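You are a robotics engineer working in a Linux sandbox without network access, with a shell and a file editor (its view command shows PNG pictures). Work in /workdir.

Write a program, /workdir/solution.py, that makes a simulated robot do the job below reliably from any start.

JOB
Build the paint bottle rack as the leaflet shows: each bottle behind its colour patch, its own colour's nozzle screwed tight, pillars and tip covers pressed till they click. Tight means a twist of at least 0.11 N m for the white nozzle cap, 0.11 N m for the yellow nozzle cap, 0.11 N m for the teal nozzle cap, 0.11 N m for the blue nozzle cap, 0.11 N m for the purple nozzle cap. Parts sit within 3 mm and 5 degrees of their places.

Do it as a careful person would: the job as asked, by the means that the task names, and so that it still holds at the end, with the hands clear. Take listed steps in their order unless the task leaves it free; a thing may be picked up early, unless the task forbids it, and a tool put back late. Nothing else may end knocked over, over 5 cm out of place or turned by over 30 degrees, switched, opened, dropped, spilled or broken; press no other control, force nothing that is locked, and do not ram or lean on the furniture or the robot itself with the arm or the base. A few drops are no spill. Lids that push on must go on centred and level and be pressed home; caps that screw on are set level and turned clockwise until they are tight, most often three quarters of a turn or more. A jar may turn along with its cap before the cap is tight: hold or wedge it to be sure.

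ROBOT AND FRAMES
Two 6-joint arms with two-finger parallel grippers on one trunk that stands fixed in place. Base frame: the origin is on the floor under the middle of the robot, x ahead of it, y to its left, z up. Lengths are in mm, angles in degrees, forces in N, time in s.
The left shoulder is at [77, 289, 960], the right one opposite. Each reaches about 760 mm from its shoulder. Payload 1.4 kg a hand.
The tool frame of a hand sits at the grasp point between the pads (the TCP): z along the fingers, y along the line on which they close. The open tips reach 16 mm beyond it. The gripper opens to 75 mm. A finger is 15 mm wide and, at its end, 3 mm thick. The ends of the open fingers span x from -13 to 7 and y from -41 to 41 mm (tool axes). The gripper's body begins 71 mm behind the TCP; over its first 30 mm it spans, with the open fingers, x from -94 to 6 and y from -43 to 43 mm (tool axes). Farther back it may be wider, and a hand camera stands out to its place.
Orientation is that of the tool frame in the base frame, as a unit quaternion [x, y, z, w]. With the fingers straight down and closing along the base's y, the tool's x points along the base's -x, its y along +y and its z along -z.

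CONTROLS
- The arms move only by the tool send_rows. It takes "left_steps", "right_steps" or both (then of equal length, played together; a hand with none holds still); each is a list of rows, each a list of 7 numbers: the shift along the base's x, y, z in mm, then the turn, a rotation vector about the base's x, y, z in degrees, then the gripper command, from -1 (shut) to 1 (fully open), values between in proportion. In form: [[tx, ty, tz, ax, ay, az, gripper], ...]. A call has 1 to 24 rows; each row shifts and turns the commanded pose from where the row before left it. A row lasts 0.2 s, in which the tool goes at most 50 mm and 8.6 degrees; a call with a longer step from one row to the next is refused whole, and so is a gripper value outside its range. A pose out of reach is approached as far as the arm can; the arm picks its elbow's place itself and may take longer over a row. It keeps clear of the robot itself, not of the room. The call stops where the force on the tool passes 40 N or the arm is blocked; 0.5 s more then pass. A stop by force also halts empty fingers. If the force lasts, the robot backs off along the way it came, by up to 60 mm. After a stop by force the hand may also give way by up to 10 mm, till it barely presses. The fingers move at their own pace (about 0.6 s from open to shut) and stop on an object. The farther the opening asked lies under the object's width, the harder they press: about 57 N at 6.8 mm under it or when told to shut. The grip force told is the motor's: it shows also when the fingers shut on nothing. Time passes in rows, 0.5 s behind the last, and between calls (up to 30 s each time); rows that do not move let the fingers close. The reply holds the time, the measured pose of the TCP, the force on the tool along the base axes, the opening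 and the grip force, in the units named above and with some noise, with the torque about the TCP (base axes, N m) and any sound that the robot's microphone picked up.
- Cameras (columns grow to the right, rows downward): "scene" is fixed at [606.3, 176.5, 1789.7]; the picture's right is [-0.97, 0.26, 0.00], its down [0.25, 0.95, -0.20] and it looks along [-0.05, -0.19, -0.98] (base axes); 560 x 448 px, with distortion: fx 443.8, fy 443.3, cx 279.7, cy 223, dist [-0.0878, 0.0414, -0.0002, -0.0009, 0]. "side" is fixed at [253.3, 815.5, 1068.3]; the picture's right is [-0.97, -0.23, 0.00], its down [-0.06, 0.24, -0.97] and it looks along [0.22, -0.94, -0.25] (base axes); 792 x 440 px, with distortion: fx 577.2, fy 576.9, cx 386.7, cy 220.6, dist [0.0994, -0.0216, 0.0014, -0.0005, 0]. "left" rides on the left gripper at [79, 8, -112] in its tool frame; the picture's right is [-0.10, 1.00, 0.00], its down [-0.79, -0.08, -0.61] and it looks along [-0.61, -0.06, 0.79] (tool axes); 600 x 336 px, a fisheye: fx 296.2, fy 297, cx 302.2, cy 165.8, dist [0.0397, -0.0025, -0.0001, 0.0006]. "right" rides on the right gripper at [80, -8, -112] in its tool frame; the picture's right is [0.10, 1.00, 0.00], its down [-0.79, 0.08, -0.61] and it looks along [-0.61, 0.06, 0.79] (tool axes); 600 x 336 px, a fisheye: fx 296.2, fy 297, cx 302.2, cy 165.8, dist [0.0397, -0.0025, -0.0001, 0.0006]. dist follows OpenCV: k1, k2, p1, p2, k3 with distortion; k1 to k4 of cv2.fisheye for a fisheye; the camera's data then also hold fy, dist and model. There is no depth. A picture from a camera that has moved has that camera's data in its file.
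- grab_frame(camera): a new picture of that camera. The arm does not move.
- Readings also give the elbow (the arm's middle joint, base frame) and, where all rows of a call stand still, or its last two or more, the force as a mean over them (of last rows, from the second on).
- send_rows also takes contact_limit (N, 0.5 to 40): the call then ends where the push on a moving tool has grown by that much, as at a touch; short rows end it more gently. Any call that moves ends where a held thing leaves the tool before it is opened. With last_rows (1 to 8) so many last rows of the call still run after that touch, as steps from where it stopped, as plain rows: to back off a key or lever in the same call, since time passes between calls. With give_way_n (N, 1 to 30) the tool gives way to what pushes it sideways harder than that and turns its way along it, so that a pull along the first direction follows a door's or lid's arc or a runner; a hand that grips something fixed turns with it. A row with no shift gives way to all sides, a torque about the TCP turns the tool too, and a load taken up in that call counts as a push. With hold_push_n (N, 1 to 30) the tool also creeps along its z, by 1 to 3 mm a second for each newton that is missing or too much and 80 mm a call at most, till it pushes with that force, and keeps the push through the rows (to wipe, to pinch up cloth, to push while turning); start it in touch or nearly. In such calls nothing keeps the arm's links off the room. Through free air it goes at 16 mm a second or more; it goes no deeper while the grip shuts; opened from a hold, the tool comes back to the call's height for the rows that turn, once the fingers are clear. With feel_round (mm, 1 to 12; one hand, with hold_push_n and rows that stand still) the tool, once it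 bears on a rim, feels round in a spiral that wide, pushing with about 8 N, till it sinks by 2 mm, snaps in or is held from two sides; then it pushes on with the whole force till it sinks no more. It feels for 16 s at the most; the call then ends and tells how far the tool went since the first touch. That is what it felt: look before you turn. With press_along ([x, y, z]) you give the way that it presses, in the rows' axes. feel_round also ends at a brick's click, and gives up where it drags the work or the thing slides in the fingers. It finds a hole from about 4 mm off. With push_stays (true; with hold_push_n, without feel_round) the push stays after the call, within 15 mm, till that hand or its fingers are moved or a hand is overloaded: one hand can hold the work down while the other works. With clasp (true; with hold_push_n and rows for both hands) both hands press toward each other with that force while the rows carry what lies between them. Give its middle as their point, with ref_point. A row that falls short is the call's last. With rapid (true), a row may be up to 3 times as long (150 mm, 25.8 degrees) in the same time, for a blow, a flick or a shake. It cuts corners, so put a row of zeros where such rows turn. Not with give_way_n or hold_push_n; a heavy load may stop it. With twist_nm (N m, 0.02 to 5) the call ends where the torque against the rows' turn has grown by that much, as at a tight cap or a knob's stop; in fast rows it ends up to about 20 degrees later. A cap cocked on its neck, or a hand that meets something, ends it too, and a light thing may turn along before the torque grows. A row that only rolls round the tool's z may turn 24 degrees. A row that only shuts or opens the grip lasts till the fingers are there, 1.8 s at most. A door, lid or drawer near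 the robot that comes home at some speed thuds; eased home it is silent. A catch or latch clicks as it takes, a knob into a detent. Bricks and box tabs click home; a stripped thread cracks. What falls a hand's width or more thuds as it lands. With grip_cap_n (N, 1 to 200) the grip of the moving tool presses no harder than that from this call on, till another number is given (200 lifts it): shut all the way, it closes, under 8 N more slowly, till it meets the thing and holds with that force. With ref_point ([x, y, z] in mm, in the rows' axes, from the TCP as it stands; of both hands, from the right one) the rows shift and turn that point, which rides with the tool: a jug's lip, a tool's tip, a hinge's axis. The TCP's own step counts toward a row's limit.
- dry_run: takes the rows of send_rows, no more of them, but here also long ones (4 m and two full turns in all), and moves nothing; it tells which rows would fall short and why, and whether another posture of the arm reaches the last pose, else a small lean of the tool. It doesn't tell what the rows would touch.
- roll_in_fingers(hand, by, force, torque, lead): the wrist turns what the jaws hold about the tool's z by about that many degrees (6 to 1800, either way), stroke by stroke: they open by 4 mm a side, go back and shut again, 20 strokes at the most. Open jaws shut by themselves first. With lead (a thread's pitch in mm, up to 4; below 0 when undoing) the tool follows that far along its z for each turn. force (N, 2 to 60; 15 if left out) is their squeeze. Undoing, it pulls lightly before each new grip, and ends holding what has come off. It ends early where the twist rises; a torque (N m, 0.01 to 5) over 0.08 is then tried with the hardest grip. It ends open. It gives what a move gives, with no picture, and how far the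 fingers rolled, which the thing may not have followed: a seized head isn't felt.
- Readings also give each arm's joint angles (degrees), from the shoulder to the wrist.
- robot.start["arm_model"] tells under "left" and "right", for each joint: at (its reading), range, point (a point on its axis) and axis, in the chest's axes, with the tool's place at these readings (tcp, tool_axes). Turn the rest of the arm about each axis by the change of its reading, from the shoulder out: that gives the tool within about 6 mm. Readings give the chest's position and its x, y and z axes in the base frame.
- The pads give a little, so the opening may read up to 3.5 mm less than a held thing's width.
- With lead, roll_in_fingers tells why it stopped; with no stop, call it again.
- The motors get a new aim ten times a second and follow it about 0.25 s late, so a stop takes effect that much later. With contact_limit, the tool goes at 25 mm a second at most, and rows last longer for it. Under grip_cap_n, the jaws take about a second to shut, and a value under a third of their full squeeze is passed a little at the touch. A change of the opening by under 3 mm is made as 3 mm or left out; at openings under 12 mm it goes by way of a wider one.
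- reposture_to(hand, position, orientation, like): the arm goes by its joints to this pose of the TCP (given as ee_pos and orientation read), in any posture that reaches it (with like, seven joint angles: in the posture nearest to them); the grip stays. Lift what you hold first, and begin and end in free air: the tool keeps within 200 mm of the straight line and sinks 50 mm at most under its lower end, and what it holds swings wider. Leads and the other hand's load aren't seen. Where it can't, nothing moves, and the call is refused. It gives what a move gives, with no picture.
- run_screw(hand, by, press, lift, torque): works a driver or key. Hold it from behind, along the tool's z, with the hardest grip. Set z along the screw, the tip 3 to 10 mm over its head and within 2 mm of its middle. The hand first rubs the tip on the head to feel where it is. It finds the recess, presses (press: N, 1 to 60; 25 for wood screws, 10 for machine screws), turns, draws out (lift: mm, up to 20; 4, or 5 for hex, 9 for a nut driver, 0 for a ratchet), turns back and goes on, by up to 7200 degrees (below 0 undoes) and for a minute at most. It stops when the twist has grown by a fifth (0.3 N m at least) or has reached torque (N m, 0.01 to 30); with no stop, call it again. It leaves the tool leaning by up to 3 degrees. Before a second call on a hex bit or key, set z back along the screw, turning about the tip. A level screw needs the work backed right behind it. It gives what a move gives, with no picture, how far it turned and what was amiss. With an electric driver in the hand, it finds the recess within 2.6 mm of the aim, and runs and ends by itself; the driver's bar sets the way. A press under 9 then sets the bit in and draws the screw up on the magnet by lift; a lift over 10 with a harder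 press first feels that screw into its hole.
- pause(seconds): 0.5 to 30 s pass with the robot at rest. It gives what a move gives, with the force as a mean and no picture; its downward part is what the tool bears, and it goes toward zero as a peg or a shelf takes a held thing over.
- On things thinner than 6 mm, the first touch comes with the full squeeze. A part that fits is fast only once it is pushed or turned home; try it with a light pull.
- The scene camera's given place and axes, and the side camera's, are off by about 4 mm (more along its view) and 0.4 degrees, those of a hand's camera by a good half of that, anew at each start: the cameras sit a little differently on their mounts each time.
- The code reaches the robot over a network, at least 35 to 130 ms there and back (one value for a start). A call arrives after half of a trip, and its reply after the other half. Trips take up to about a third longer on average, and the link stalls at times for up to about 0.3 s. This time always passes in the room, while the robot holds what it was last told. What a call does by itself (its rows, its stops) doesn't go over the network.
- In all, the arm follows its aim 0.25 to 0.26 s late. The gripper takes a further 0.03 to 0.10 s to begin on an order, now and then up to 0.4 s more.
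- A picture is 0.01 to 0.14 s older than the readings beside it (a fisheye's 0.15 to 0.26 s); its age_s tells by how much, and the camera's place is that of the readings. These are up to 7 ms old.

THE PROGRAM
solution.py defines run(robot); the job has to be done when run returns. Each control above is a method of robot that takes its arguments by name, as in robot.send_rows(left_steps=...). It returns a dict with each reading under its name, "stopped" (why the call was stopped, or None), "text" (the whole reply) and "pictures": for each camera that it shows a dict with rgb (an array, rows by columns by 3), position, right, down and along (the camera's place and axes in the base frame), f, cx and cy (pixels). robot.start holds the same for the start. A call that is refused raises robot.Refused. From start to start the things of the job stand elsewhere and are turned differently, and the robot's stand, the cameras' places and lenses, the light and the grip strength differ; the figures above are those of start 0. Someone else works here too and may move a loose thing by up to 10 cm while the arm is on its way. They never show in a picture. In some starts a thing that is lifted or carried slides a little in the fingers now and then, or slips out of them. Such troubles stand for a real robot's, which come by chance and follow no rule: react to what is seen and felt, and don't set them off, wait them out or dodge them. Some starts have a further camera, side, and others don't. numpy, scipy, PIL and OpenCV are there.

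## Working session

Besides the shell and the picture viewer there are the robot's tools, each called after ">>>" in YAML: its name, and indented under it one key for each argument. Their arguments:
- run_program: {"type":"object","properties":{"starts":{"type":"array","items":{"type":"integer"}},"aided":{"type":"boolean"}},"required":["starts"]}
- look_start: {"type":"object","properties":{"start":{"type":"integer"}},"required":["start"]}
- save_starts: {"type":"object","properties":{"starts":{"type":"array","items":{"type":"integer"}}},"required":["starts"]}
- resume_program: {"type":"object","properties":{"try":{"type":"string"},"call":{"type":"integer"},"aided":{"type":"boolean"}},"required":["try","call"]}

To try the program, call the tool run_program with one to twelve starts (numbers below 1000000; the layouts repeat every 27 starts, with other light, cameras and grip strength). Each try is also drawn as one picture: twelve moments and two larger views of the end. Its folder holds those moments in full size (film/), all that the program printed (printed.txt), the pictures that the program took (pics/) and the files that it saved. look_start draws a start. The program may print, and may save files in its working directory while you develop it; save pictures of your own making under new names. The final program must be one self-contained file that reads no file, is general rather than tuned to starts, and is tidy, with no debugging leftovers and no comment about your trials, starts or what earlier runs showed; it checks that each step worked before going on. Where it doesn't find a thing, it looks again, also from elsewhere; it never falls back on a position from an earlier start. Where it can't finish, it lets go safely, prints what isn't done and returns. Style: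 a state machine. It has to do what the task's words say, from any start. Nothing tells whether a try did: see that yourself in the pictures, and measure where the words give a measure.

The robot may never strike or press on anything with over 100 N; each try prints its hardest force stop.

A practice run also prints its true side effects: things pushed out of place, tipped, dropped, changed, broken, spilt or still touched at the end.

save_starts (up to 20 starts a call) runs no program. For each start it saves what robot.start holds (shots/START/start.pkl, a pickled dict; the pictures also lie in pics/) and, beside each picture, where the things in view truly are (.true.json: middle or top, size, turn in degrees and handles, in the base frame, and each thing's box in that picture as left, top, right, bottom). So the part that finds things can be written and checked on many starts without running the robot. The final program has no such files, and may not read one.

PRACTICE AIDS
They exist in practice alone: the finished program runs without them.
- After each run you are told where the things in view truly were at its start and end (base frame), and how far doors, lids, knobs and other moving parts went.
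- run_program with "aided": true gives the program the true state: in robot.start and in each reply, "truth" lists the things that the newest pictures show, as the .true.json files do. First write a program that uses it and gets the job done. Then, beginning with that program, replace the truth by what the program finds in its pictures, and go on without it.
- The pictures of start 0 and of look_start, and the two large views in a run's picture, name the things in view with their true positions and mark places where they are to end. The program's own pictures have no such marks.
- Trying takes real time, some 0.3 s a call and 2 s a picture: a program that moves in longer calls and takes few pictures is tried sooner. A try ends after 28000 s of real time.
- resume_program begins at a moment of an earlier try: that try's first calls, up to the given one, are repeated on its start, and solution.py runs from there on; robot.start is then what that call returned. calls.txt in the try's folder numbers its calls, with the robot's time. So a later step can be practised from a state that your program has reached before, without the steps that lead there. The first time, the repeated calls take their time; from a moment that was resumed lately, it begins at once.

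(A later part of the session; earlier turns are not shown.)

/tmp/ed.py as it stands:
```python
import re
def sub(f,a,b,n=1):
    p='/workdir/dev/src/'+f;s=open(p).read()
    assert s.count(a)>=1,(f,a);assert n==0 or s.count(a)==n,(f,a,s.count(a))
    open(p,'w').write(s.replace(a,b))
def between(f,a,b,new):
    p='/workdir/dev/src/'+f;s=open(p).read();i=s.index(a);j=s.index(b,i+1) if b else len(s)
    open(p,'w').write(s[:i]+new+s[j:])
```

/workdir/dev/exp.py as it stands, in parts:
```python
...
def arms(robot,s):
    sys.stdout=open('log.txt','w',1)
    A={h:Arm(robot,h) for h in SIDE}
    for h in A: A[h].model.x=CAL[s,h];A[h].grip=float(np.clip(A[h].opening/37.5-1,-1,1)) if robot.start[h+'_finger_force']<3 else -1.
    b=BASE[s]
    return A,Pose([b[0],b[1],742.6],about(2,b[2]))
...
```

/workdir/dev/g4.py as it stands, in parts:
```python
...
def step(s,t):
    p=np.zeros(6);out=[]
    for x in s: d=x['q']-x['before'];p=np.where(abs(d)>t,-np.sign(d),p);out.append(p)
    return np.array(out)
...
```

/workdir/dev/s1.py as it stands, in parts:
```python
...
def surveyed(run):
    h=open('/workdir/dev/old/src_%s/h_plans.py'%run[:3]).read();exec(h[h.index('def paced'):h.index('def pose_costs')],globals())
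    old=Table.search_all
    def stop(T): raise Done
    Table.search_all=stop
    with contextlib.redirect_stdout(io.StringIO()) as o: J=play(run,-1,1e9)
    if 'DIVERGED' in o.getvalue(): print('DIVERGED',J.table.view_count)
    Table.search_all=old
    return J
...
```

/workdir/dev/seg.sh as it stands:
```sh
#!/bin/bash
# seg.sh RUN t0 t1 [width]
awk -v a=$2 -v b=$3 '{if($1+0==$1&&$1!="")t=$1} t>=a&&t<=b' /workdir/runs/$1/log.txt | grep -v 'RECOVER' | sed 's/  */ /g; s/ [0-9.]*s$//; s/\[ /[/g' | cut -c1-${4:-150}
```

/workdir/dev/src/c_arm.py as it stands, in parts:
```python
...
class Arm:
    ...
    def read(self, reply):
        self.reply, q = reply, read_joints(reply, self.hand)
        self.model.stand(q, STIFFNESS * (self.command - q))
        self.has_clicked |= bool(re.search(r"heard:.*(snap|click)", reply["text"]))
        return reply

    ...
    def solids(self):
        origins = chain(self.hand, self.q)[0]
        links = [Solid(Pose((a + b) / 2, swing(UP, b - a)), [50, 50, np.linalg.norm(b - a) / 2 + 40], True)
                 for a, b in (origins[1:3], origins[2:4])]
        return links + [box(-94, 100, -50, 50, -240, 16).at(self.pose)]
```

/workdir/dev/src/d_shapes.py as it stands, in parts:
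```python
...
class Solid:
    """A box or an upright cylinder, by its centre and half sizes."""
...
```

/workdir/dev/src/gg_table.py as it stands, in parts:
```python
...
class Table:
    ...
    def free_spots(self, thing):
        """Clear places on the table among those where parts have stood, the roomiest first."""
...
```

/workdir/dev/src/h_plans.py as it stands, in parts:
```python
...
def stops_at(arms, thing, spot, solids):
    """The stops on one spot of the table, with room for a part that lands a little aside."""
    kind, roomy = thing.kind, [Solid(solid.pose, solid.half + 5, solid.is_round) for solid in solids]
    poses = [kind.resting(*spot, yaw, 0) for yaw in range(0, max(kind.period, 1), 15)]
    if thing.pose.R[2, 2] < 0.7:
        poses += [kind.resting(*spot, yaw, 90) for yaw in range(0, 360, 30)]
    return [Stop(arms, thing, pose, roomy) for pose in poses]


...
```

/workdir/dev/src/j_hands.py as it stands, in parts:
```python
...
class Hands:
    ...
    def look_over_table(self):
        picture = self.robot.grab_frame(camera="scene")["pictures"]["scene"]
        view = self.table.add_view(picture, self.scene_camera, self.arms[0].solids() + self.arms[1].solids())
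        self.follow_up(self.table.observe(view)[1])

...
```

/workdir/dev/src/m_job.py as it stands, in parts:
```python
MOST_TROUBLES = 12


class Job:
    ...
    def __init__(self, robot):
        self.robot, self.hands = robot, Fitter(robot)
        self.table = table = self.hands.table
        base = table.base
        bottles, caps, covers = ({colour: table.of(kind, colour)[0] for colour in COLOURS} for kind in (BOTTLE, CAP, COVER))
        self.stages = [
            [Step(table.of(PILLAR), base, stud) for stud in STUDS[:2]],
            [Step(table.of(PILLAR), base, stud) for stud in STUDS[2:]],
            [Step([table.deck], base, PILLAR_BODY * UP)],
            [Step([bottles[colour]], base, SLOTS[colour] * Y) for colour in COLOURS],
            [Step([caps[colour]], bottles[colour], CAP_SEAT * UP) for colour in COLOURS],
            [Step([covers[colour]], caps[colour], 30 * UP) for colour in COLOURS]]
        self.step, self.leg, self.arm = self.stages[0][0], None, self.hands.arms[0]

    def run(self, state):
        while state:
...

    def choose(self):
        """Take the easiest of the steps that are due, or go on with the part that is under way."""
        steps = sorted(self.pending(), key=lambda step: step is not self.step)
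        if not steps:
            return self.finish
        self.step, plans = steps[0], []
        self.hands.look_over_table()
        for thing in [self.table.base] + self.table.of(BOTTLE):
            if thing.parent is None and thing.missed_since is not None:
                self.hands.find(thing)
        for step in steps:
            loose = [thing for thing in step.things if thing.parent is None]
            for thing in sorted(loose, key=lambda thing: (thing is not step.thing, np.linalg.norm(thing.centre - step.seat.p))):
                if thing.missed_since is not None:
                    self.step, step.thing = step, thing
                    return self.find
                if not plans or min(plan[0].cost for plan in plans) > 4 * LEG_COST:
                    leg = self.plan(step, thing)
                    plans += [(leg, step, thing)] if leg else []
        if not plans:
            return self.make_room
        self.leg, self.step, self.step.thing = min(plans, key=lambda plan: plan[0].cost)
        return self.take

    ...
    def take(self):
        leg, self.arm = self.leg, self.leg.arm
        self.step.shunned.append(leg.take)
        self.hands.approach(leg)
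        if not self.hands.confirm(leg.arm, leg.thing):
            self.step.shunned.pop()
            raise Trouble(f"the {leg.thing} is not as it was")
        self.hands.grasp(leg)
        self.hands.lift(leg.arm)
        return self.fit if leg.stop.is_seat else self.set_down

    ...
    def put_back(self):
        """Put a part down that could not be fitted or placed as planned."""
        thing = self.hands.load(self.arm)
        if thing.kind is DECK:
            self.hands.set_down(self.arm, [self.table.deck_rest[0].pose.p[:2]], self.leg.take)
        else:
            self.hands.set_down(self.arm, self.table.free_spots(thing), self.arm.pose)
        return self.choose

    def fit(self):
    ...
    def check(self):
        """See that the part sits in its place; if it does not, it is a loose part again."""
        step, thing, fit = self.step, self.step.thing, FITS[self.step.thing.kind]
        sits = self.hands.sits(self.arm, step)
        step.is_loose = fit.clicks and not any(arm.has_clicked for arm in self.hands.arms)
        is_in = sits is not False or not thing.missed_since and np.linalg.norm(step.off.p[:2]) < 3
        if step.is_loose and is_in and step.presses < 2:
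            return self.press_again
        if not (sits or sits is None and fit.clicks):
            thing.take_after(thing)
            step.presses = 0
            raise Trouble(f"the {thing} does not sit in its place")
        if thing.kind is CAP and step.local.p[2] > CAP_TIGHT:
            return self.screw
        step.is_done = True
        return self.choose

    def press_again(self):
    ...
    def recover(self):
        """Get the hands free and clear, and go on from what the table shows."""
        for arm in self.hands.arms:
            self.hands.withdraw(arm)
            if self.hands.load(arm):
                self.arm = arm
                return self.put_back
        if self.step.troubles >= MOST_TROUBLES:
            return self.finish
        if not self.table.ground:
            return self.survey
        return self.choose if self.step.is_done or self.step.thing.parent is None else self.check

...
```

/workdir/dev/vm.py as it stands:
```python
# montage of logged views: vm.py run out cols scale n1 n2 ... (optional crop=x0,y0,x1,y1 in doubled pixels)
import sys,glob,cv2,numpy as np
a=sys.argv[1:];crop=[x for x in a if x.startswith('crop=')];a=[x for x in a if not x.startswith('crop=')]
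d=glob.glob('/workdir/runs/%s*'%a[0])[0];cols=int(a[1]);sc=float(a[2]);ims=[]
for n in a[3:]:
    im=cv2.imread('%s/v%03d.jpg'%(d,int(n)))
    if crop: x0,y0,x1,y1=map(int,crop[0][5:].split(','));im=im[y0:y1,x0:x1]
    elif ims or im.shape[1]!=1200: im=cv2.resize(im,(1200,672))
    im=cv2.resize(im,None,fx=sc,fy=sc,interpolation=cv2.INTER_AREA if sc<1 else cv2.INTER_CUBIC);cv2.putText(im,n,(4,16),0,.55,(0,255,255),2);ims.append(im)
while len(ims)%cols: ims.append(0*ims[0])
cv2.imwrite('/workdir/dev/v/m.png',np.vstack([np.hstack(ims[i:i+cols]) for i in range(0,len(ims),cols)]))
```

```bash
cd /workdir; for s in runs/039_*; do echo == $s; grep "^[a-z_]*:\|Not done\|built\|Traceback\|FLIP\|PRESS_AGAIN\|MAKE_ROOM\|PUT_BACK" $s/log.txt | cut -c1-130 | head -12; grep -c "heard: snap" $s/log.txt; grep "heard" $s/log.txt | grep -v snap | head; done; du -sh runs/039_start157; grep "plan_leg" runs/039_start157/log.txt | sed 's/  */ /g' | cut -c1-130 | sed -n 12,34p
```

```text
== runs/039_start153
The rack is built.
9
== runs/039_start154
take: the purple bottle is not as it was
 1838    likelier_way FLIP white cover
take: the white cover is not as it was
 1970 PRESS_AGAIN teal cover cpu 165 
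 2096    likelier_way FLIP purple cover
take: the purple cover is not as it was
 2108    likelier_way FLIP purple cover
take: the purple cover is not as it was
 2168    likelier_way FLIP white cover
take: the white cover is not as it was
The rack is built.
9
== runs/039_start155
  127    likelier_way FLIP white cover
check: the white cap does not sit in its place
take: the fingers did not close on the white cap
The rack is built.
9
== runs/039_start156
take: the pillar is not as it was
take: the pillar is not as it was
  490    likelier_way FLIP pillar
take: the pillar is not as it was
check: the teal bottle does not sit in its place
The rack is built.
9
== runs/039_start157
  120    likelier_way FLIP purple cover
4
== runs/039_start159
  118    likelier_way FLIP white cover
take: the yellow cover is not as it was
The rack is built.
9
11G	runs/039_start157
 220 plan_leg pillar right 8/37 90/37 hold141 last=False cost 52 to [ 530. -132. 729.] 5.1s
 220 plan_leg pillar right -32/0 90/0 hold121 last=False cost 45 to [ 530. -387. 729.] 4.1s
 220 plan_leg pillar right 8/37 90/37 hold141 last=False cost 54 to [ 530. -132. 729.] 4.8s
 220 plan_leg pillar left -51/37 -90/37 hold141 last=False cost 54 to [530. -48. 729.] 5.2s
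 220 plan_leg pillar right -30/52 -90/-29 hold53 last=False cost 30 to [ 530. -105. 720.] 2.5s
 285 plan_leg pillar right 15/44 0/44 hold96 last=True cost 8 to [ 656. -239. 742.] 0.5s
 333 plan_leg pillar right -32/0 90/0 hold121 last=False cost 45 to [ 530. -252. 729.] 4.1s
 333 plan_leg pillar right 9/37 90/37 hold141 last=False cost 54 to [ 530. -132. 729.] 4.8s
 333 plan_leg pillar left -51/37 -90/37 hold141 last=False cost 54 to [530. -48. 729.] 6.1s
 404 plan_leg pillar right 89/-30 14/59 hold105 last=True cost 30 to [657. 83. 742.] 2.7s
 404 plan_leg pillar right 9/37 90/37 hold141 last=False cost 54 to [ 530. -132. 729.] 4.8s
 404 plan_leg pillar right 93/30 -64/29 hold160 last=False cost 58 to [ 478. -388. 729.] 6.1s
 482 plan_leg pillar right 9/37 90/37 hold141 last=False cost 53 to [ 530. -132. 729.] 5.0s
 482 plan_leg pillar right 93/30 -35/29 hold160 last=False cost 56 to [ 557. -225. 729.] 5.9s
 482 plan_leg pillar right 93/30 -35/29 hold160 last=False cost 55 to [ 557. -225. 729.] 5.8s
 482 plan_leg pillar right 9/37 90/37 hold141 last=False cost 52 to [ 530. -132. 729.] 5.0s
 551 plan_leg pillar left -90/52 -135/-29 hold55 last=False cost 30 to [530. 75. 720.] 3.1s
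 551 plan_leg pillar right 93/30 -35/29 hold160 last=False cost 55 to [ 557. -225. 729.] 5.3s
 551 plan_leg pillar right 93/30 -35/29 hold160 last=False cost 56 to [ 557. -225. 729.] 5.3s
 551 plan_leg pillar left -90/52 -135/-29 hold55 last=False cost 31 to [530. 75. 720.] 3.1s
 624 plan_leg pillar right 30/37 0/37 hold92 last=True cost 8 to [ 620. -239. 742.] 0.4s
 690 plan_leg pillar left -51/44 -90/45 hold145 last=False cost 54 to [530. -63. 729.] 5.5s
 746 plan_leg pillar right -89/-29 44/59 hold105 last=True cost 18 to [620. 83. 743.] 0.2s
```

```bash
cd /workdir && grep "plan_leg.* cap\|plan_move" runs/039_start157/log.txt | sed 's/  */ /g' | cut -c1-130 | sed -n '1,40p'; grep -c TAKE runs/039_start157/log.txt;  grep TAKE runs/039_start157/log.txt | awk '{print $3,$4}' | sort | uniq -c; ls -laS runs/039_start157 | head -5
```

```text
 1327 plan_leg white cap right -29/54 45/54 hold136 last=False cost 36 to [422. 139. 735.] 7.3s
17
      2 blue bottle
      1 deck cpu
     10 pillar cpu
      1 purple bottle
      1 teal bottle
      1 white bottle
      1 yellow bottle
total 8466720
-rw-r--r--   1 agent agent 83555379 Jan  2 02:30 views.pkl
-rw-r--r--   1 agent agent 40795724 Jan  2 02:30 record.pkl
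-rw-r--r--   1 agent agent  1867796 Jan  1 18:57 ck0438.pkl
-rw-r--r--   1 agent agent  1867617 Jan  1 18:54 ck0312.pkl
```

```bash
cd /workdir && dev/seg.sh 039_start157 1240 1420 150 | head -90; tail -5 runs/039_start157/log.txt | cut -c1-150
```

```text
 1241 line_up [-2.5 -1.2 -8.8 -0.2 0.2 -0.1]
 1241 #120 seen 6 bbot:87/111 [0. 0. -0.]
 1241 see_load off [2.4 1.6 58.5]
 1246 press 3 [-1. 0. 32.1] F[-0.2 -0.5 -1.3]
 1246 #121 seen 8 bbot:77/99 [-0. 0. -0.] pil:L19/20
 1246 see_load off [-0.3 0.6 32.2]
 1251 press 2 [-0.4 0.3 2.4] F[-5.2 -1.7 0.2]
 1253 press 4 [-0.2 0.3 -1.7] F[0.7 -0.6 3.5]
 1255 set_opening 49 -> 48.6 0.1N
 1260 CHECK blue bottle cpu 237 
 1260 #122 seen 7 bbot:57/69 [-2. 1.2 0.3]
 1260 sits True [-0.8 0.7 -0.1] tilt 1.5
 1260 CHOOSE blue bottle cpu 237 ck793
 1260 #123 seen 12 bas:127/129 [1. 0.3 -0. ] pbot:126/154 [0.4 1.1 0. ] bcap:NO L28/122 ycap:NO L0/86
 1260 search blue cap False
 1260 search yellow cap False
 1260 plan_leg purple bottle right 85/60 0/59 hold105 last=True cost 17 to [637. -199. 742.]
 1260 TAKE purple bottle cpu 238 
 1271 #124 seen 1 pbot:L54/67 [-1.1 -2.2 -0. ]
 1274 line_up [-1.8 -1.8 -14.7 -0.7 0.3 0.1]
 1285 lower [0.4 0.6 -0.9 0.1 -0.5 0.1]
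 1286 set_opening 0 -> 38.7 27.2N
 1291 #125 seen 1 pbot:59/85 [0.5 1.2 0.1]
 1291 FIT purple bottle cpu 239 
 1301 resync right
 1303 #126 seen 5 pbot:67/86 [0.8 -0. -0. ]
 1303 see_load off [-6.6 2.3 63. ]
 1312 line_up [-2.1 -0.7 -8.2 -0. 0.3 0.1]
 1312 #127 seen 4 pbot:68/86 [0.5 -0. 0. ]
 1312 see_load off [2.8 0.8 58.9]
 1316 press 3 [-1.3 -0.3 42.2] F[2.2 -0.4 1.7]
 1316 #128 seen 6 pbot:66/84 [0.3 0. -0. ]
 1316 see_load off [-1. 0.4 42.2]
 1319 press 2 [-1.8 0.8 1.4] F[0.1 0.3 2.9]
 1321 press 4 [-1.7 0.6 -0.2] F[-2. 0.3 4.7]
 1323 set_opening 49 -> 48.6 0.1N
 1327 CHECK purple bottle cpu 239 
 1327 #129 seen 5 pbot:39/57 [-0.9 1.3 -0.8]
 1327 sits True [-0. 0.9 -0.7] tilt 1.3
 1327 CHOOSE purple bottle cpu 240 ck843
 1327 #130 seen 12 bas:145/147 [0.8 0.8 -0. ] wbot:107/113 [-0.3 -0. 0. ] bcap:NO L37/119 ycap:NO L0/71 wcap:53/68 [-0.2 -0.2 0. ]
 1327 search blue cap False
 1327 search yellow cap False
 1327 plan_leg white cap right -29/54 45/54 hold136 last=False cost 36 to [422. 139. 735.]
 1327 FIND yellow cap cpu 251 
 1346 #131 seen 12 bas:58/61 [-0.4 0.7 0.2] pbot:L58/64 ycap:83/86 [-0.5 -2.1 0.2]
 1346 CHOOSE yellow cap cpu 252 ck849
 1346 #132 seen 17 bas:155/156 [0.1 0.1 -0. ] ybot:94/111 [0. 0. -0.] bcap:NO L37/120 ycap:NO L0/86
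 1346 search blue cap False
 1346 search yellow cap False
 1346 FIND yellow cap cpu 253 
 1353 #133 seen 11 bas:46/49 [-0.1 0.3 0.2] ybot:56/61 [0.2 -0.3 -0. ] ycap:85/87 [0.1 -0.2 0.1] ycov:L37/39
 1353 CHOOSE yellow cap cpu 253 ck855
 1353 #134 seen 17 bas:155/156 [0. 0. -0.] ybot:92/111 [-0. 0. -0.] bcap:NO L39/119 ycap:NO L0/74
 1353 search blue cap False
 1353 search yellow cap False
 1353 FIND yellow cap cpu 254 
 1358 #135 seen 10 bas:124/126 [-0.2 0.1 -0.2] bbot:L103/127 ycap:81/85 [-0.2 -0.2 0.1]
 1358 CHOOSE yellow cap cpu 254 ck860
 1358 #136 seen 17 bas:155/156 [0. 0. 0.] ybot:94/111 [-0. -0. -0.] bcap:NO L37/120 ycap:NO L0/86
 1358 search blue cap False
 1358 search yellow cap False
 1358 FIND yellow cap cpu 256 
 1364 #137 seen 12 bas:57/59 [0.1 0.2 0.3] ycap:83/86 [0. -0.1 0. ] pcov:L40/57
 1364 CHOOSE yellow cap cpu 256 ck866
 1364 #138 seen 17 bas:155/156 [0. 0. -0.] ybot:93/111 [-0. -0. -0.] pcap:L31/43 bcap:NO L38/120 ycap:NO L0/86
 1364 search blue cap False
 1364 search yellow cap False
 1364 FIND yellow cap cpu 257 
 1371 #139 seen 11 bas:46/49 [-0.1 0.2 0.2] ybot:60/62 [0.3 -0.4 -0.1] ycap:84/87 [0.2 -0. -0. ] pcov:L41/58
 1371 CHOOSE yellow cap cpu 257 ck872
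 1371 #140 seen 17 bas:155/156 [0. 0. -0.] ybot:95/110 [-0. -0. -0.] pcap:L31/43 bcap:NO L36/121 ycap:NO L0/86
 1371 search blue cap False
 1371 search yellow cap False
 1371 FIND yellow cap cpu 258 
 1377 #141 seen 10 bas:123/125 [-0.1 0.1 0. ] ycap:82/85 [-0.3 -0.1 0. ]
 1377 CHOOSE yellow cap cpu 259 ck877
 1377 #142 seen 17 bas:155/156 [0. 0. -0.] ybot:95/110 [-0. -0. -0.] pcap:L32/44 bcap:NO L38/120 ycap:NO L0/86
 1377 search blue cap False
 1377 search yellow cap False
 1377 FIND yellow cap cpu 260 
 1383 #143 seen 12 bas:57/60 [0.3 0.2 0.5] ycap:83/86 [-0.1 0. 0. ]
 1383 CHOOSE yellow cap cpu 260 ck883
 1383 #144 seen 17 bas:155/156 [0. 0. -0.] ybot:95/110 [-0. -0. -0.] pcap:L31/43 bcap:NO L39/121 ycap:NO L0/86
 1383 search blue cap False
 1383 search yellow cap False
 1383 FIND yellow cap cpu 261 
 1390 #145 seen 11 bas:47/51 [-0.2 0.2 0. ] ybot:62/64 [0.2 -0.2 -0. ] ycap:86/88 [0.1 -0. 0. ]
 1390 CHOOSE yellow cap cpu 261 ck889
 1390 #146 seen 17 bas:155/156 [0. 0. 0.] ybot:96/110 [-0. -0. -0.] pcap:L31/43 bcap:NO L39/120 ycap:NO L0/76
29648 CHOOSE yellow cap cpu 7418 ck26243
29648    #9216 seen 16 bas:150/195 [ 0. -0. -0.] ybot:100/107 [-0. -0. -0.] pcap:L22/41 bcap:NO L34/117 ycap:NO L0/85 0.3s
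29648    search blue cap False  0.9s
29648    search yellow cap False  0.0s
29648 FIND yellow cap cpu 7419 
```

```bash
cd /workdir && python dev/vm.py 039_start157 2 0.55 130 131; cd runs/039_start157 && python - <<'EOF'
import glob,os,re
for f in glob.glob('ck*.pkl'):
    if int(f[2:-4])>900: os.remove(f)
for f in glob.glob('v*.jpg'):
    if int(f[1:-4])>150: os.remove(f)
for f in glob.glob('pics/*'):
    m=re.match(r'pics/(\d+)_',f)
    if m and int(m.group(1))>900: os.remove(f)
EOF
du -sh .; ls pics | tail -3
```

```text
222M	.
896_right.png
897_scene.json
897_scene.png
```

View /workdir/dev/v/m.png

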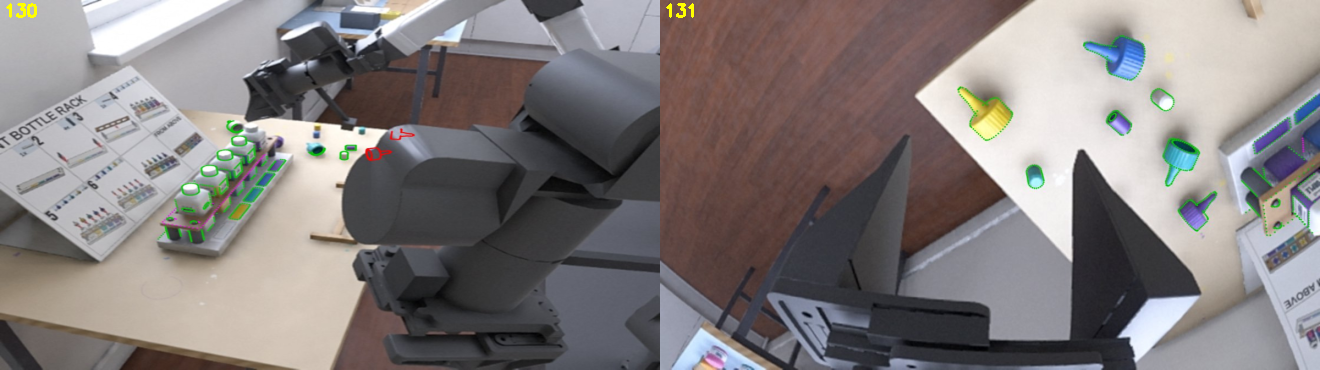

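```bash
cd /workdir && cat dev/src/d_shapes.py | head -60; cat dev/mkdev.py; grep -n "choose\|look_over\|def checkpoint" dev/trace.py
```

```text
TABLE = 720.0
FINGER = np.array([  # z, x of the sloping edge, thickness
    [16, -4, 3], [12, -8, 3.5], [8, -12, 4.5], [4, -15.5, 5.5], [0, -19, 6.5], [-6, -25, 8], [-13, -33, 10],
    [-21, -43, 12.5], [-30, -55, 16], [-41, -70, 20], [-54, -92, 26], [-62, -92, 26]], float)
FINGER_EDGE = 6.5


class Solid:
    """A box or an upright cylinder, by its centre and half sizes."""

    def __init__(self, pose, half, is_round=False):
        self.pose, self.half, self.is_round = pose, np.array(half, float), is_round
        self.size = np.sqrt(self.half @ self.half)

    def at(self, pose):
        return Solid(pose @ self.pose, self.half, self.is_round)

    def distance(self, points):
        local = abs((points - self.pose.p) @ self.pose.R)
        if self.is_round:
            local[..., 0], local[..., 1] = np.hypot(local[..., 0], local[..., 1]), -1e3
        d = local - self.half
        return np.sqrt((np.maximum(d, 0) ** 2).sum(-1)) + np.minimum(d.max(-1), 0)

    def corners(self):
        ring = about(2, np.arange(0, 360, 30))[:, :, 0] if self.is_round else np.array([[1, 1, 0], [1, -1, 0], [-1, 1, 0], [-1, -1, 0]])
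        return self.pose(np.vstack([ring - UP, ring + UP]) * self.half)

    def hides(self, points, eye, margin):
        """Which points lie behind the solid, grown by the margin, as seen from the eye."""
        start = (points - self.pose.p) @ self.pose.R
        way = (eye - points) @ self.pose.R + 1e-9
        half = self.half + margin
        low, high = np.sort([(-half - start) / way, (half - start) / way], axis=0)
        enter, leave = low.max(-1), high.min(-1)
        if self.is_round:
            a, b = (way[:, :2] ** 2).sum(1), (way[:, :2] * start[:, :2]).sum(1)
            root = np.sqrt(np.maximum(b * b - a * ((start[:, :2] ** 2).sum(1) - half[0] ** 2), 0))
            enter, leave = np.maximum(enter, (-b - root) / a), np.minimum(leave, (-b + root) / a)
        return (leave > np.maximum(enter, 0)) & (enter < 1)


def box(x0, x1, y0, y1, z0, z1):
    return Solid(Pose([(x0 + x1) / 2, (y0 + y1) / 2, (z0 + z1) / 2]), [(x1 - x0) / 2, (y1 - y0) / 2, (z1 - z0) / 2])


def cylinder(radius, z0, z1, x=0.0, y=0.0):
    return Solid(Pose([x, y, (z0 + z1) / 2]), [radius, radius, (z1 - z0) / 2], True)


TRUNK = box(-200, 140, -411, 411, 0, 844)


def trunk_gap(hand, q):
    """Room before the robot, which takes the gripper and its camera for two large balls, refuses to go nearer to its trunk."""
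    return (TRUNK.distance(forward(hand, q)([[-30, 0, -63], [93, 0, -120]])) - [94, 31]).min(-1)


def finger_points(opening):
    """Points on both fingers, in tool axes."""
# builds solution.py = sources + tracing + recording, in one file; argv[1] = 'survey' stops after the survey pictures
import glob,os,sys,shutil
files=sorted(glob.glob('/workdir/dev/src/[a-y]*_*.py'),key=lambda f:os.path.basename(f).split('_')[0])
src='\n\n'.join(open(f).read() for f in files)
tr=''.join(l for l in open('/workdir/dev/trace.py') if not l.startswith('for f in sorted(glob.glob(os.environ'))
rec=''.join(l for l in open('/workdir/dev/record.py') if "open('src.py'" not in l)
extra=''
if sys.argv[1:]==['survey']: extra="def _stop(T): raise RuntimeError('survey only')\nTable.search_all=_stop\n"
open('/workdir/solution.py','w').write(src+'\n\n'+tr+'\n'+rec+'\n'+extra+'def run(robot): start(Recorder(robot))\n')
n=max(int(d[:3]) for d in os.listdir('/workdir/runs'))+1
shutil.rmtree('/workdir/dev/old/src_%03d'%n,ignore_errors=True);shutil.copytree('/workdir/dev/src','/workdir/dev/old/src_%03d'%n);print('for run',n)
85:def checkpoint(J):
100:        P(name.upper(),self.step.thing,'cpu %.0f'%time.process_time(),'ck%d'%checkpoint(self) if name in('choose','screw') else '')
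106:def start(robot,until=None,ck=None,first='choose'):
```

```bash
cd /workdir && cat dev/src/a_geometry.py; cat dev/build.py
```

```text
import contextlib
import copy
import itertools
import re

import cv2
import numpy as np
from scipy.spatial.transform import Rotation

UP = np.array([0.0, 0.0, 1.0])


def unit(v):
    v = np.asarray(v, float)
    return v / (np.linalg.norm(v, axis=-1, keepdims=True) + 1e-12)


def turn(w):
    """Rotation matrix of a rotation vector in degrees."""
    return Rotation.from_rotvec(np.asarray(w, float), degrees=True).as_matrix()


def turn_of(R):
    return Rotation.from_matrix(R).as_rotvec(degrees=True)


def about(axis, angle):
    """Rotation matrices about coordinate axis 0, 1 or 2, for any array of angles."""
    a = np.radians(angle)
    c, s = np.cos(a), np.sin(a)
    i, j = (axis + 1) % 3, (axis + 2) % 3
    R = np.zeros(np.shape(a) + (3, 3))
    R[..., axis, axis] = 1
    R[..., i, i] = R[..., j, j] = c
    R[..., j, i], R[..., i, j] = s, -s
    return R


def heading(v):
    return np.degrees(np.arctan2(v[..., 1], v[..., 0]))


def toward(azimuth):
    return about(2, azimuth)[:, 0]


def wrap(angle, period=360.0):
    return (angle + period / 2) % period - period / 2


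def angle_between(a, b):
    return float(np.degrees(np.arccos(np.clip(unit(a) @ unit(b), -1, 1))))


def swing(a, b):
    """The smallest rotation that takes direction a to direction b."""
    return turn(unit(np.cross(a, b)) * angle_between(a, b))


class Pose:
    """A rigid placement, or an array of them: position p and rotation R."""

    def __init__(self, p=(0, 0, 0), R=None):
        self.p = np.array(p, float)
        self.R = np.eye(3) if R is None else np.array(R, float)

    def __matmul__(self, other):
        return Pose(self.p + (self.R @ other.p[..., None])[..., 0], self.R @ other.R)

    def __call__(self, points):
        p = self.p if self.p.ndim == 1 else self.p[..., None, :]
        return np.asarray(points, float) @ np.swapaxes(self.R, -1, -2) + p

    def __getitem__(self, index):
        return Pose(self.p[index], self.R[index])

    def inv(self):
        back = np.swapaxes(self.R, -1, -2)
        return Pose(-(back @ self.p[..., None])[..., 0], back)

    def shifted(self, d):
        return Pose(self.p + d, self.R)

    def turned(self, R, centre):
        return Pose(centre + R @ (self.p - centre), R @ self.R)

    def nudged(self, x):
        return Pose(self.p + x[:3], turn(x[3:6]) @ self.R)

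    def to(self, other):
        """The nudge that leads to the other pose."""
        return np.r_[other.p - self.p, turn_of(other.R @ self.R.T)]


def spin(angle):
    """Poses turned about the upright axis."""
    return Pose(np.zeros(np.shape(angle) + (3,)), about(2, angle))


def stepped(x):
    """The poses reached by small steps: three shifts in mm, then three turns in degrees."""
    return Pose((turn(x[..., 3:] / 2) @ x[..., :3, None])[..., 0], turn(x[..., 3:]))


def carry(pose):
    """The matrix that tells a small step of a frame in the axes in which its pose is given."""
    return np.block([[pose.R, np.radians(np.cross(pose.p, pose.R.T).T)], [np.zeros((3, 3)), pose.R]])


def scatter(pose, spreads, axes):
    """The covariance of a frame's steps, from spreads along and about other axes."""
    root = carry(pose.inv() @ axes) * spreads
    return root @ root.T


def lattice(*axes):
    return [g.ravel() for g in np.meshgrid(*axes, indexing="ij")]
# joins the sources into one file and lists undefined or unused names
import glob,os,ast,builtins,symtable,sys,re
files=sorted(glob.glob('/workdir/dev/src/[a-y]*_*.py'),key=lambda f:os.path.basename(f).split('_')[0])
text='\n\n\n'.join(open(f).read().strip('\n') for f in files)+'\n'
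out=sys.argv[1] if len(sys.argv)>1 else '/workdir/dev/joined.py'
open(out,'w').write(text)
top=symtable.symtable(text,'s','exec');defined={s.get_name() for s in top.get_symbols() if s.is_assigned() or s.is_imported() or s.is_namespace()}
def walk(t):
    for s in t.get_symbols():
        n=s.get_name()
        if s.is_global() and s.is_referenced() and n not in defined and not hasattr(builtins,n): print('undefined',n,'in',t.get_name())
        if t.get_type()=='function' and s.is_local() and not s.is_referenced() and not n.startswith('_') and n not in('self','.0') and not any(n in [x.get_name() for x in c.get_symbols()] for c in t.get_children()): print('unused local',n,'in',t.get_name())
    for c in t.get_children(): walk(c)
walk(top)
tree=ast.parse(text)
loads={n.id for n in ast.walk(tree) if isinstance(n,ast.Name) and isinstance(n.ctx,ast.Load)}|{n.attr for n in ast.walk(tree) if isinstance(n,ast.Attribute) and isinstance(n.ctx,ast.Load)}
stores={n.attr for n in ast.walk(tree) if isinstance(n,ast.Attribute) and isinstance(n.ctx,ast.Store)}|{n.name for n in ast.walk(tree) if isinstance(n,ast.FunctionDef)}|defined
print('unused:',sorted(n for n in stores-loads if not n.startswith('__') and n!='run'))
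own={n.attr for n in ast.walk(tree) if isinstance(n,ast.Attribute) and isinstance(n.ctx,ast.Load)}-stores-{t.id for c in ast.walk(tree) if isinstance(c,ast.ClassDef) for a in c.body if isinstance(a,ast.Assign) for t in a.targets}
import numpy as np,cv2,itertools,contextlib,copy
from scipy.spatial.transform import Rotation
print('foreign attrs:',sorted(a for a in own if not any(hasattr(m,a) for m in(np,np.linalg,np.ndarray,cv2,itertools,contextlib,copy,re,Rotation,list,dict,str,np.random,np.minimum))))
print(len(text.splitlines()),'lines, longest',max(map(len,text.splitlines())))
```

```bash
cd /workdir && cat > /tmp/e.py <<'EOF'
exec(open('/workdir/dev/ed.py').read())
sub('d_shapes.py','''    def distance(self, points):''','''    def grown(self, margin):
        return Solid(self.pose, self.half + margin, self.is_round)

    def distance(self, points):''')
sub('h_plans.py','[Solid(solid.pose, solid.half + 5, solid.is_round) for solid in solids]','[solid.grown(5) for solid in solids]')
sub('j_hands.py','self.scene_camera, self.arms[0].solids() + self.arms[1].solids())','self.scene_camera, [solid.grown(20) for arm in self.arms for solid in arm.solids()])')
sub('m_job.py','MOST_TROUBLES = 12\n','MOST_TROUBLES, MOST_ROUNDS = 12, 60\n')
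sub('m_job.py','''        self.step, self.leg, self.arm = self.stages[0][0], None, self.hands.arms[0]
''','''        self.step, self.leg, self.arm = self.stages[0][0], None, self.hands.arms[0]
        self.rounds = 0  # choices made since the last part was fitted
''')
sub('m_job.py','''    def choose(self):
''','''    def look_over(self):
        self.hands.look_over_table()
        return self.choose

    def choose(self):
''')
sub('m_job.py','''        if not steps:
            return self.finish
        self.step, plans = steps[0], []
        self.hands.look_over_table()
''','''        self.rounds += 1
        if not steps or self.rounds > MOST_ROUNDS:
            return self.finish
        self.step, plans = steps[0], []
''')
sub('m_job.py','''        self.step.shunned.pop()
        return self.choose
''','''        self.step.shunned.pop()
        return self.look_over
''')
sub('m_job.py','''self.table.free_spots(thing), self.arm.pose)
        return self.choose
''','''self.table.free_spots(thing), self.arm.pose)
        return self.look_over
''')
sub('m_job.py','''        step.is_done = True
        return self.choose
''','''        step.is_done, self.rounds = True, 0
        return self.look_over
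''')
sub('m_job.py','return self.choose if self.step.is_done','return self.look_over if self.step.is_done')
EOF
python /tmp/e.py; sed -n 80,125p dev/trace.py; n=$(grep -n "does not sit" runs/039_start155/log.txt | cut -d: -f1); sed -n $((n-45)),$((n+40))p runs/039_start155/log.txt | grep -v RECOVER | sed 's/  */ /g; s/ [0-9.]*s$//; s/\[ /[/g' | cut -c1-140
```

```text
    def reducer_override(s,o):
        if globals().get(type(o).__name__) is type(o): return (object.__new__,(type(o),),o.__dict__)
        return NotImplemented
class _Unpickler(pickle.Unpickler):
    def persistent_load(s,p): return {'kind':lambda:globals()[p[1].upper()],'view':lambda:None,'robot':lambda:G['robot'],'class':lambda:globals()[p[1]]}[p[0]]()
def checkpoint(J):
    n=getattr(G['robot'],'n',0)
    try: _Pickler(open('ck%04d.pkl'%n,'wb')).dump(J)
    except Exception as e: P('checkpoint failed',repr(e))
    return n
def restore(path,robot):
    G['robot']=robot;J=_Unpickler(open(path,'rb')).load();J.table.views=[];G['job']=J
    for t in J.table.things: t.__dict__.setdefault('rests_since',0)
    for a in J.hands.arms: a.__dict__.setdefault('turned_since_anchor',0.0)
    for s in sum(J.stages,[]): s.__dict__.setdefault('is_loose',False);s.__dict__.setdefault('presses',0)
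    return J
def state(name):
    fn=getattr(Job,name)
    def w(self):
        G['job']=self;G['state']=name
        P(name.upper(),self.step.thing,'cpu %.0f'%time.process_time(),'ck%d'%checkpoint(self) if name in('choose','screw') else '')
        try: return fn(self)
        except Trouble:
            P('TROUBLE at',' < '.join('%s:%d'%(f.name,f.lineno) for f in traceback.extract_tb(sys.exc_info()[2])[:0:-1] if f.name!='w'));raise
    w.__name__=name;setattr(Job,name,w)
for n in [n for n,f in vars(Job).items() if callable(f) and n not in('__init__','run','pending','plan')]: state(n)
def start(robot,until=None,ck=None,first='choose'):
    sys.stdout=open('log.txt','w',1);G['robot']=robot
    try:
        J=restore(ck,robot) if ck else Job(robot)
        if until: J.stages=J.stages[:until]
        J.run(getattr(J,first) if ck else J.survey)
        checkpoint(J)
    except Exception: traceback.print_exc(file=sys.stdout)
    P('END cpu %.0f'%time.process_time())
 1067 FIT white cap cpu 142 
 1075 #122 seen 4 wbot:46/81 [-0.1 0.5 -0. ] wcap:56/64 [-0.2 -0.2 0. ]
 1075 see_load off [0.6 1.1 31. ]
 1079 line_up [-1.2 -1. -5.1 0.1 0.1 0.2]
 1079 #123 seen 6 tbot:L20/26 ybot:L36/50 wbot:L64/86 [0.4 -2.4 2.4] wcap:59/64 [-0.1 -0.1 0. ]
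 1079 see_load off [4.4 -4.6 11.5]
 1086 line_up [-0.6 -0.6 -6.5 -0.2 0.2 -0.4]
 1086 #124 seen 5 wbot:59/87 [1.1 -0.2 0.3] wcap:59/64 [-0.1 -0. 0. ]
 1086 see_load off [1.5 -1. 15.3]
 1089 press 3 [1.4 -3.8 7.1] F[4.3 3.3 6.3]
 1089 #125 seen 4 wbot:49/79 [1. -0.8 -0.7] wcap:50/57 [-0.1 -0. 0. ]
 1089 see_load off [2.1 -2.3 8. ]
 1094 #126 seen 5 ybot:L47/57 wbot:64/84 [-0.5 -0. 0.4] wcap:58/64 [-0. -0. 0.]
 1094 see_load off [1.3 -2.4 11.7]
 1097 line_up [-0.6 -1. -5.8 0.4 -0.3 -0.5]
 1097 #127 seen 6 wbot:67/86 [0. -0. 0.3] wcap:58/64 [-0. -0. 0.]
 1097 see_load off [1.6 -1.8 14.8]
 1101 press 3 [3.3 -5.2 6.6] F[3.9 4.2 6.3]
 1101 #128 seen 6 wbot:L60/78 [1.1 0.7 1.1] wcap:48/53 [-0. -0. 0.]
 1101 see_load off [3.3 -4.5 7.1]
 1103 press 8 [2.8 -3.8 6.7] F[2.7 2.3 11. ]
 1103 #129 seen 5 wbot:49/79 [-0.2 -0.3 -0.5] wcap:51/55 [-0. -0. 0.]
 1103 see_load off [3.1 -4.1 7.3]
 1106 #130 seen 6 wbot:L69/83 [0.8 0.1 1.2] wcap:59/65 [-0. -0. -0.]
 1106 see_load off [1.5 -3.8 10.5]
 1107 line_up [-0.9 -0.6 -4.1 -0.6 -0.1 -0.8]
 1107 #131 seen 6 wbot:74/86 [0.3 0.2 0.1] wcap:60/65 [-0. -0. -0.]
 1107 see_load off [2.4 -4.2 12.7]
 1111 press 3 [2.1 -3.9 6.2] F[1.9 1.5 5.6]
 1111 #132 seen 6 dec:L9/17 wbot:L62/77 [0.7 1. 0.9] wcap:51/56 [-0. -0. 0.]
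 1111 see_load off [0.5 -1.1 5.6]
 1112 press 8 [1.7 -0.6 5.2] F[2.8 0.8 11.9]
 1112 #133 seen 6 wbot:56/78 [0.1 0.1 -0. ] wcap:60/64 [-0. -0. 0.]
 1112 see_load off [1. -1.4 5.3]
 1114 press 2 [0.6 -1.1 5.1] F[-5. -4.1 2.6]
 1116 press 4 [0.5 -1.1 5.1] F[-0.8 -1.4 6.4]
 1118 press 7 [1. -1. 5.2] F[-2. -1.6 9.3]
 1120 set_opening 40 -> 39.8 0.0N
 1124 CHECK white cap cpu 143 
 1124 #134 seen 3 wbot:30/34 [-0.6 -0.5 -0.2] wcap:? L36/86
 1127 #135 seen 4 wbot:47/61 [-0.4 0.4 0.3] wcap:? L43/88
 1132 #136 seen 4 dec:L9/18 ybot:L43/54 wbot:35/39 [0.7 -0.1 -0.8] wcap:? L49/88
 1139 #137 seen 6 wbot:L49/68 [-0.3 -1.3 0.2] wcap:? L30/88
 1139 sits None [-0. 0. -0.] tilt 0.0
 1139 TROUBLE at check:2324
check: the white cap does not sit in its place
 1139 CHOOSE white cap cpu 144 ck802
 1139 #138 seen 15 bas:95/96 [-0.2 -0.2 0. ] wbot:? L38/66 wcap:26/32 [1.4 -0.1 -0.2] wcov:L39/41
 1139 plan_leg white cap left -29/53 -30/53 hold50 last=True cost 8 to [534. 37. 844.]
 1139 TAKE white cap cpu 145 
 1155 #139 seen 9 bas:62/62 [-1.1 -0.5 -0.4] tbot:L76/94 ybot:L71/80 wcap:? L30/80 bcov:L29/42
 1155 search white cap False
 1159 line_up [-2.5 0.2 -13.1 0.1 0.3 -0.1]
 1162 lower [-0.4 -1.1 -0.4 -0.6 -0.9 -0.2]
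 1163 set_opening 0 -> 34.2 53.3N
 1163 TROUBLE at grasp:1928 < take:2289
take: the fingers did not close on the white cap
 1165 set_opening 44 -> 44.2 0.2N
 1167 CHOOSE white cap cpu 147 ck820
 1167 #140 seen 14 bas:126/126 [-0.2 -0. -0. ]
 1167 plan_leg white cap right 29/55 29/55 hold50 last=True cost 8 to [534. 37. 844.]
 1167 TAKE white cap cpu 147 
 1182 #141 seen 3 ybot:L19/22 wcap:L66/87 [0.2 2.1 -0.8]
 1187 line_up [-2.3 -1.7 -10.9 -0.4 0.3 -0.1]
 1194 lower [-0.9 -0.5 -1.3 0.2 -0.4 -0.1]
 1195 set_opening 0 -> 29.9 53.9N
 1197 #142 seen 3 ybot:L25/37 wbot:? L16/52 wcap:52/67 [0.2 0.1 -0.8]
 1197 FIT white cap cpu 148 
 1202 #143 seen 3 wbot:? L25/77 wcap:48/67 [0.1 0.1 -0.1]
 1202 see_load off [-0. 0.6 19.9]
 1212 line_up [1. 0.7 -4.5 0.9 -1.4 -0. ]
 1212 #144 seen 4 wbot:? L32/78 wcap:51/66 [0.1 0. -0. ]
 1212 see_load off [-0.3 0.1 13.9]
 1223 line_up [0.5 0.3 -4.7 1. -1.3 -0.2]
 1223 #145 seen 3 wbot:? L37/79 wcap:49/66 [0. 0. -0.]
 1223 see_load off [-0.1 -0.1 13.8]
 1234 line_up [0.6 0.3 -4. 1. -1.4 -0.3]
 1234 #146 seen 3 wbot:? L34/76 wcap:50/66 [0. 0. -0.]
 1234 see_load off [0.3 -0. 13.7]
 1245 line_up [0.4 0.4 -4.2 1. -1.4 -0.3]
 1245 #147 seen 3 tbot:L35/47 wbot:? L36/77 wcap:49/66 [0. 0. -0.]
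 1245 see_load off [0.1 -0.1 13.6]
 1256 line_up [0.4 0.8 -3.7 1.1 -1.5 -0.3]
 1256 #148 seen 3 wbot:? L33/83 wcap:50/66 [0. -0. -0.]
```

```bash
cd /workdir && n=$(grep -n "does not sit" runs/039_start155/log.txt | cut -d: -f1); sed -n $((n+41)),$((n+110))p runs/039_start155/log.txt | grep -v "RECOVER\| read \|resync\|set_opening" | sed 's/  */ /g; s/ [0-9.]*s$//; s/\[ /[/g' | cut -c1-120; python dev/vm.py 039_start155 3 0.4 133 134 137 141 144 150
```

```text
 1256 see_load off [-0.2 -0.2 13.3]
 1267 line_up [0. 0.3 -3.9 0.9 -1.4 -0.4]
 1270 press 3 [-1.6 0.5 -0.4] F[2. 2.2 3.6]
 1270 #149 seen 6 tbot:L39/62 wbot:L61/75 [2.1 -0.8 -1.7] wcap:53/66 [-0. -0. -0.]
 1270 see_load off [-0.6 1.2 1.6]
 1272 press 2 [1. 1.2 1.3] F[1.4 2.7 4.6]
 1274 press 4 [1.8 0.6 1.2] F[1.4 2.2 6.6]
 1276 press 7 [2. 0.9 1.3] F[1.9 3.4 9.5]
 1282 CHECK white cap cpu 149 
 1282 #150 seen 4 ybot:L24/45 wbot:11/12 [-1.1 0.2 0.5] wcap:58/87 [0.6 0.1 -0.5]
 1282 sits True [-0.1 -0.2 -0.3] tilt 0.7
 1282 SCREW white cap cpu 149 ck924
 1282 stroke_plan left 52 20.0..-80.0
 1297 #151 seen 13 bas:70/71 [-0.9 -0.4 -0.1] wbot:13/20 [0.2 0.5 -0.5] wcap:L64/76 [2.3 0.9 0.4]
 1304 #152 seen 4 wbot:? L51/73 wcap:59/79 [-0.5 0.2 0.2]
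 1305 line_up [-0.8 -0.6 0.6 0.6 -0.3 0.2]
 1313 stroke 99 False z 100.0 yaw 2.5
 1319 #153 seen 4 wbot:51/72 [1.1 -0.1 -0.7] wcap:? L65/88
 1319 line_up [0.7 -0.6 -1.6 0.2 0.2 0.1]
 1327 stroke 99 False z 99.2 yaw 0.5
 1333 #154 seen 5 wbot:41/59 [0.1 -0.5 0.2] wcap:56/88 [-0.8 0.3 0.7]
 1336 line_up [0.3 -0.6 0.7 0.3 -0.3 0.3]
 1342 stroke 99 False z 98.7 yaw -0.5
 1349 #155 seen 5 wbot:45/59 [0. 0.1 -0. ] wcap:61/88 [0.2 0.3 0. ]
 1349 line_up [-1.2 -0.6 -1.5 0.3 -0.1 -0.1]
 1356 stroke 99 False z 97.9 yaw -1.0
 1362 #156 seen 5 wbot:45/59 [0.3 0.5 -0.2] wcap:56/88 [0.2 0.3 0. ]
 1362 line_up [-0.4 0.8 -1.8 0.4 0.1 0. ]
 1370 stroke 100 False z 97.2 yaw -0.4
 1377 #157 seen 5 wbot:42/59 [0. 0.2 0.1] wcap:56/88 [-0.3 0.2 0.2]
 1380 line_up [-0. -1.4 -0.2 -0.2 -0.2 -0.2]
 1390 stroke 73 True z 96.4 yaw -0.2
 1392 #158 seen 12 bas:111/113 [-0.5 -0.4 0. ] wbot:L36/58 [-1.6 1. 1.3] wcap:61/77 [-0.4 -0.7 0.1]
 1397 line_up [-0.9 0.3 2. -0.4 -0.3 -0.2]
 1404 stroke 3 True z 95.9 yaw -1.7
 1404 #159 seen 14 bas:116/117 [-1.6 -1.3 -0.1] wbot:46/58 [-0.6 0.7 1.2] wcap:62/84 [-0.1 -0.4 -0.4]
 1406 CHECK white cap cpu 151 
 1406 #160 seen 13 bas:91/92 [0.3 0. 0.2] wbot:32/51 [0.1 -0.1 0.1] pcap:L33/46 wcap:64/85 [0.4 0. 0.6]
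 1406 sits True [-0.1 -0.2 1.2] tilt 0.7
 1406 CHOOSE white cap cpu 151 ck999
 1406 #161 seen 13 bas:148/149 [-0.4 0.2 -0. ] ycap:81/89 [-0.1 -0.2 -0. ]
 1406 plan_leg yellow cap right 52/14 59/15 hold64 last=False cost 18 to [399. 87. 735.]
 1406 TAKE yellow cap cpu 154 
 1423 #162 seen 5 bas:34/34 [0.1 -0.1 0. ] ycap:99/108 [-0.4 -0.1 -0. ] wcov:L18/19
 1427 line_up [-5.4 1. -11.3 -0.1 1.1 -0.3]
 1431 lower [0.1 0.7 0. -0.1 -0.3 -0.3]
 1435 #163 seen 6 bas:123/123 [-0.1 -0. -0. ] ycap:64/68 [-0.1 -0.1 0.1]
 1435 SET_DOWN yellow cap cpu 155 
 1446 #164 seen 5 bas:35/39 [0.2 -1. 0.2] wbot:L62/78 ycap:65/68 [-0.1 -0.1 0.1]
 1450 line_up [-1.1 -0.9 -6.1 0.4 0.5 0. ]
```

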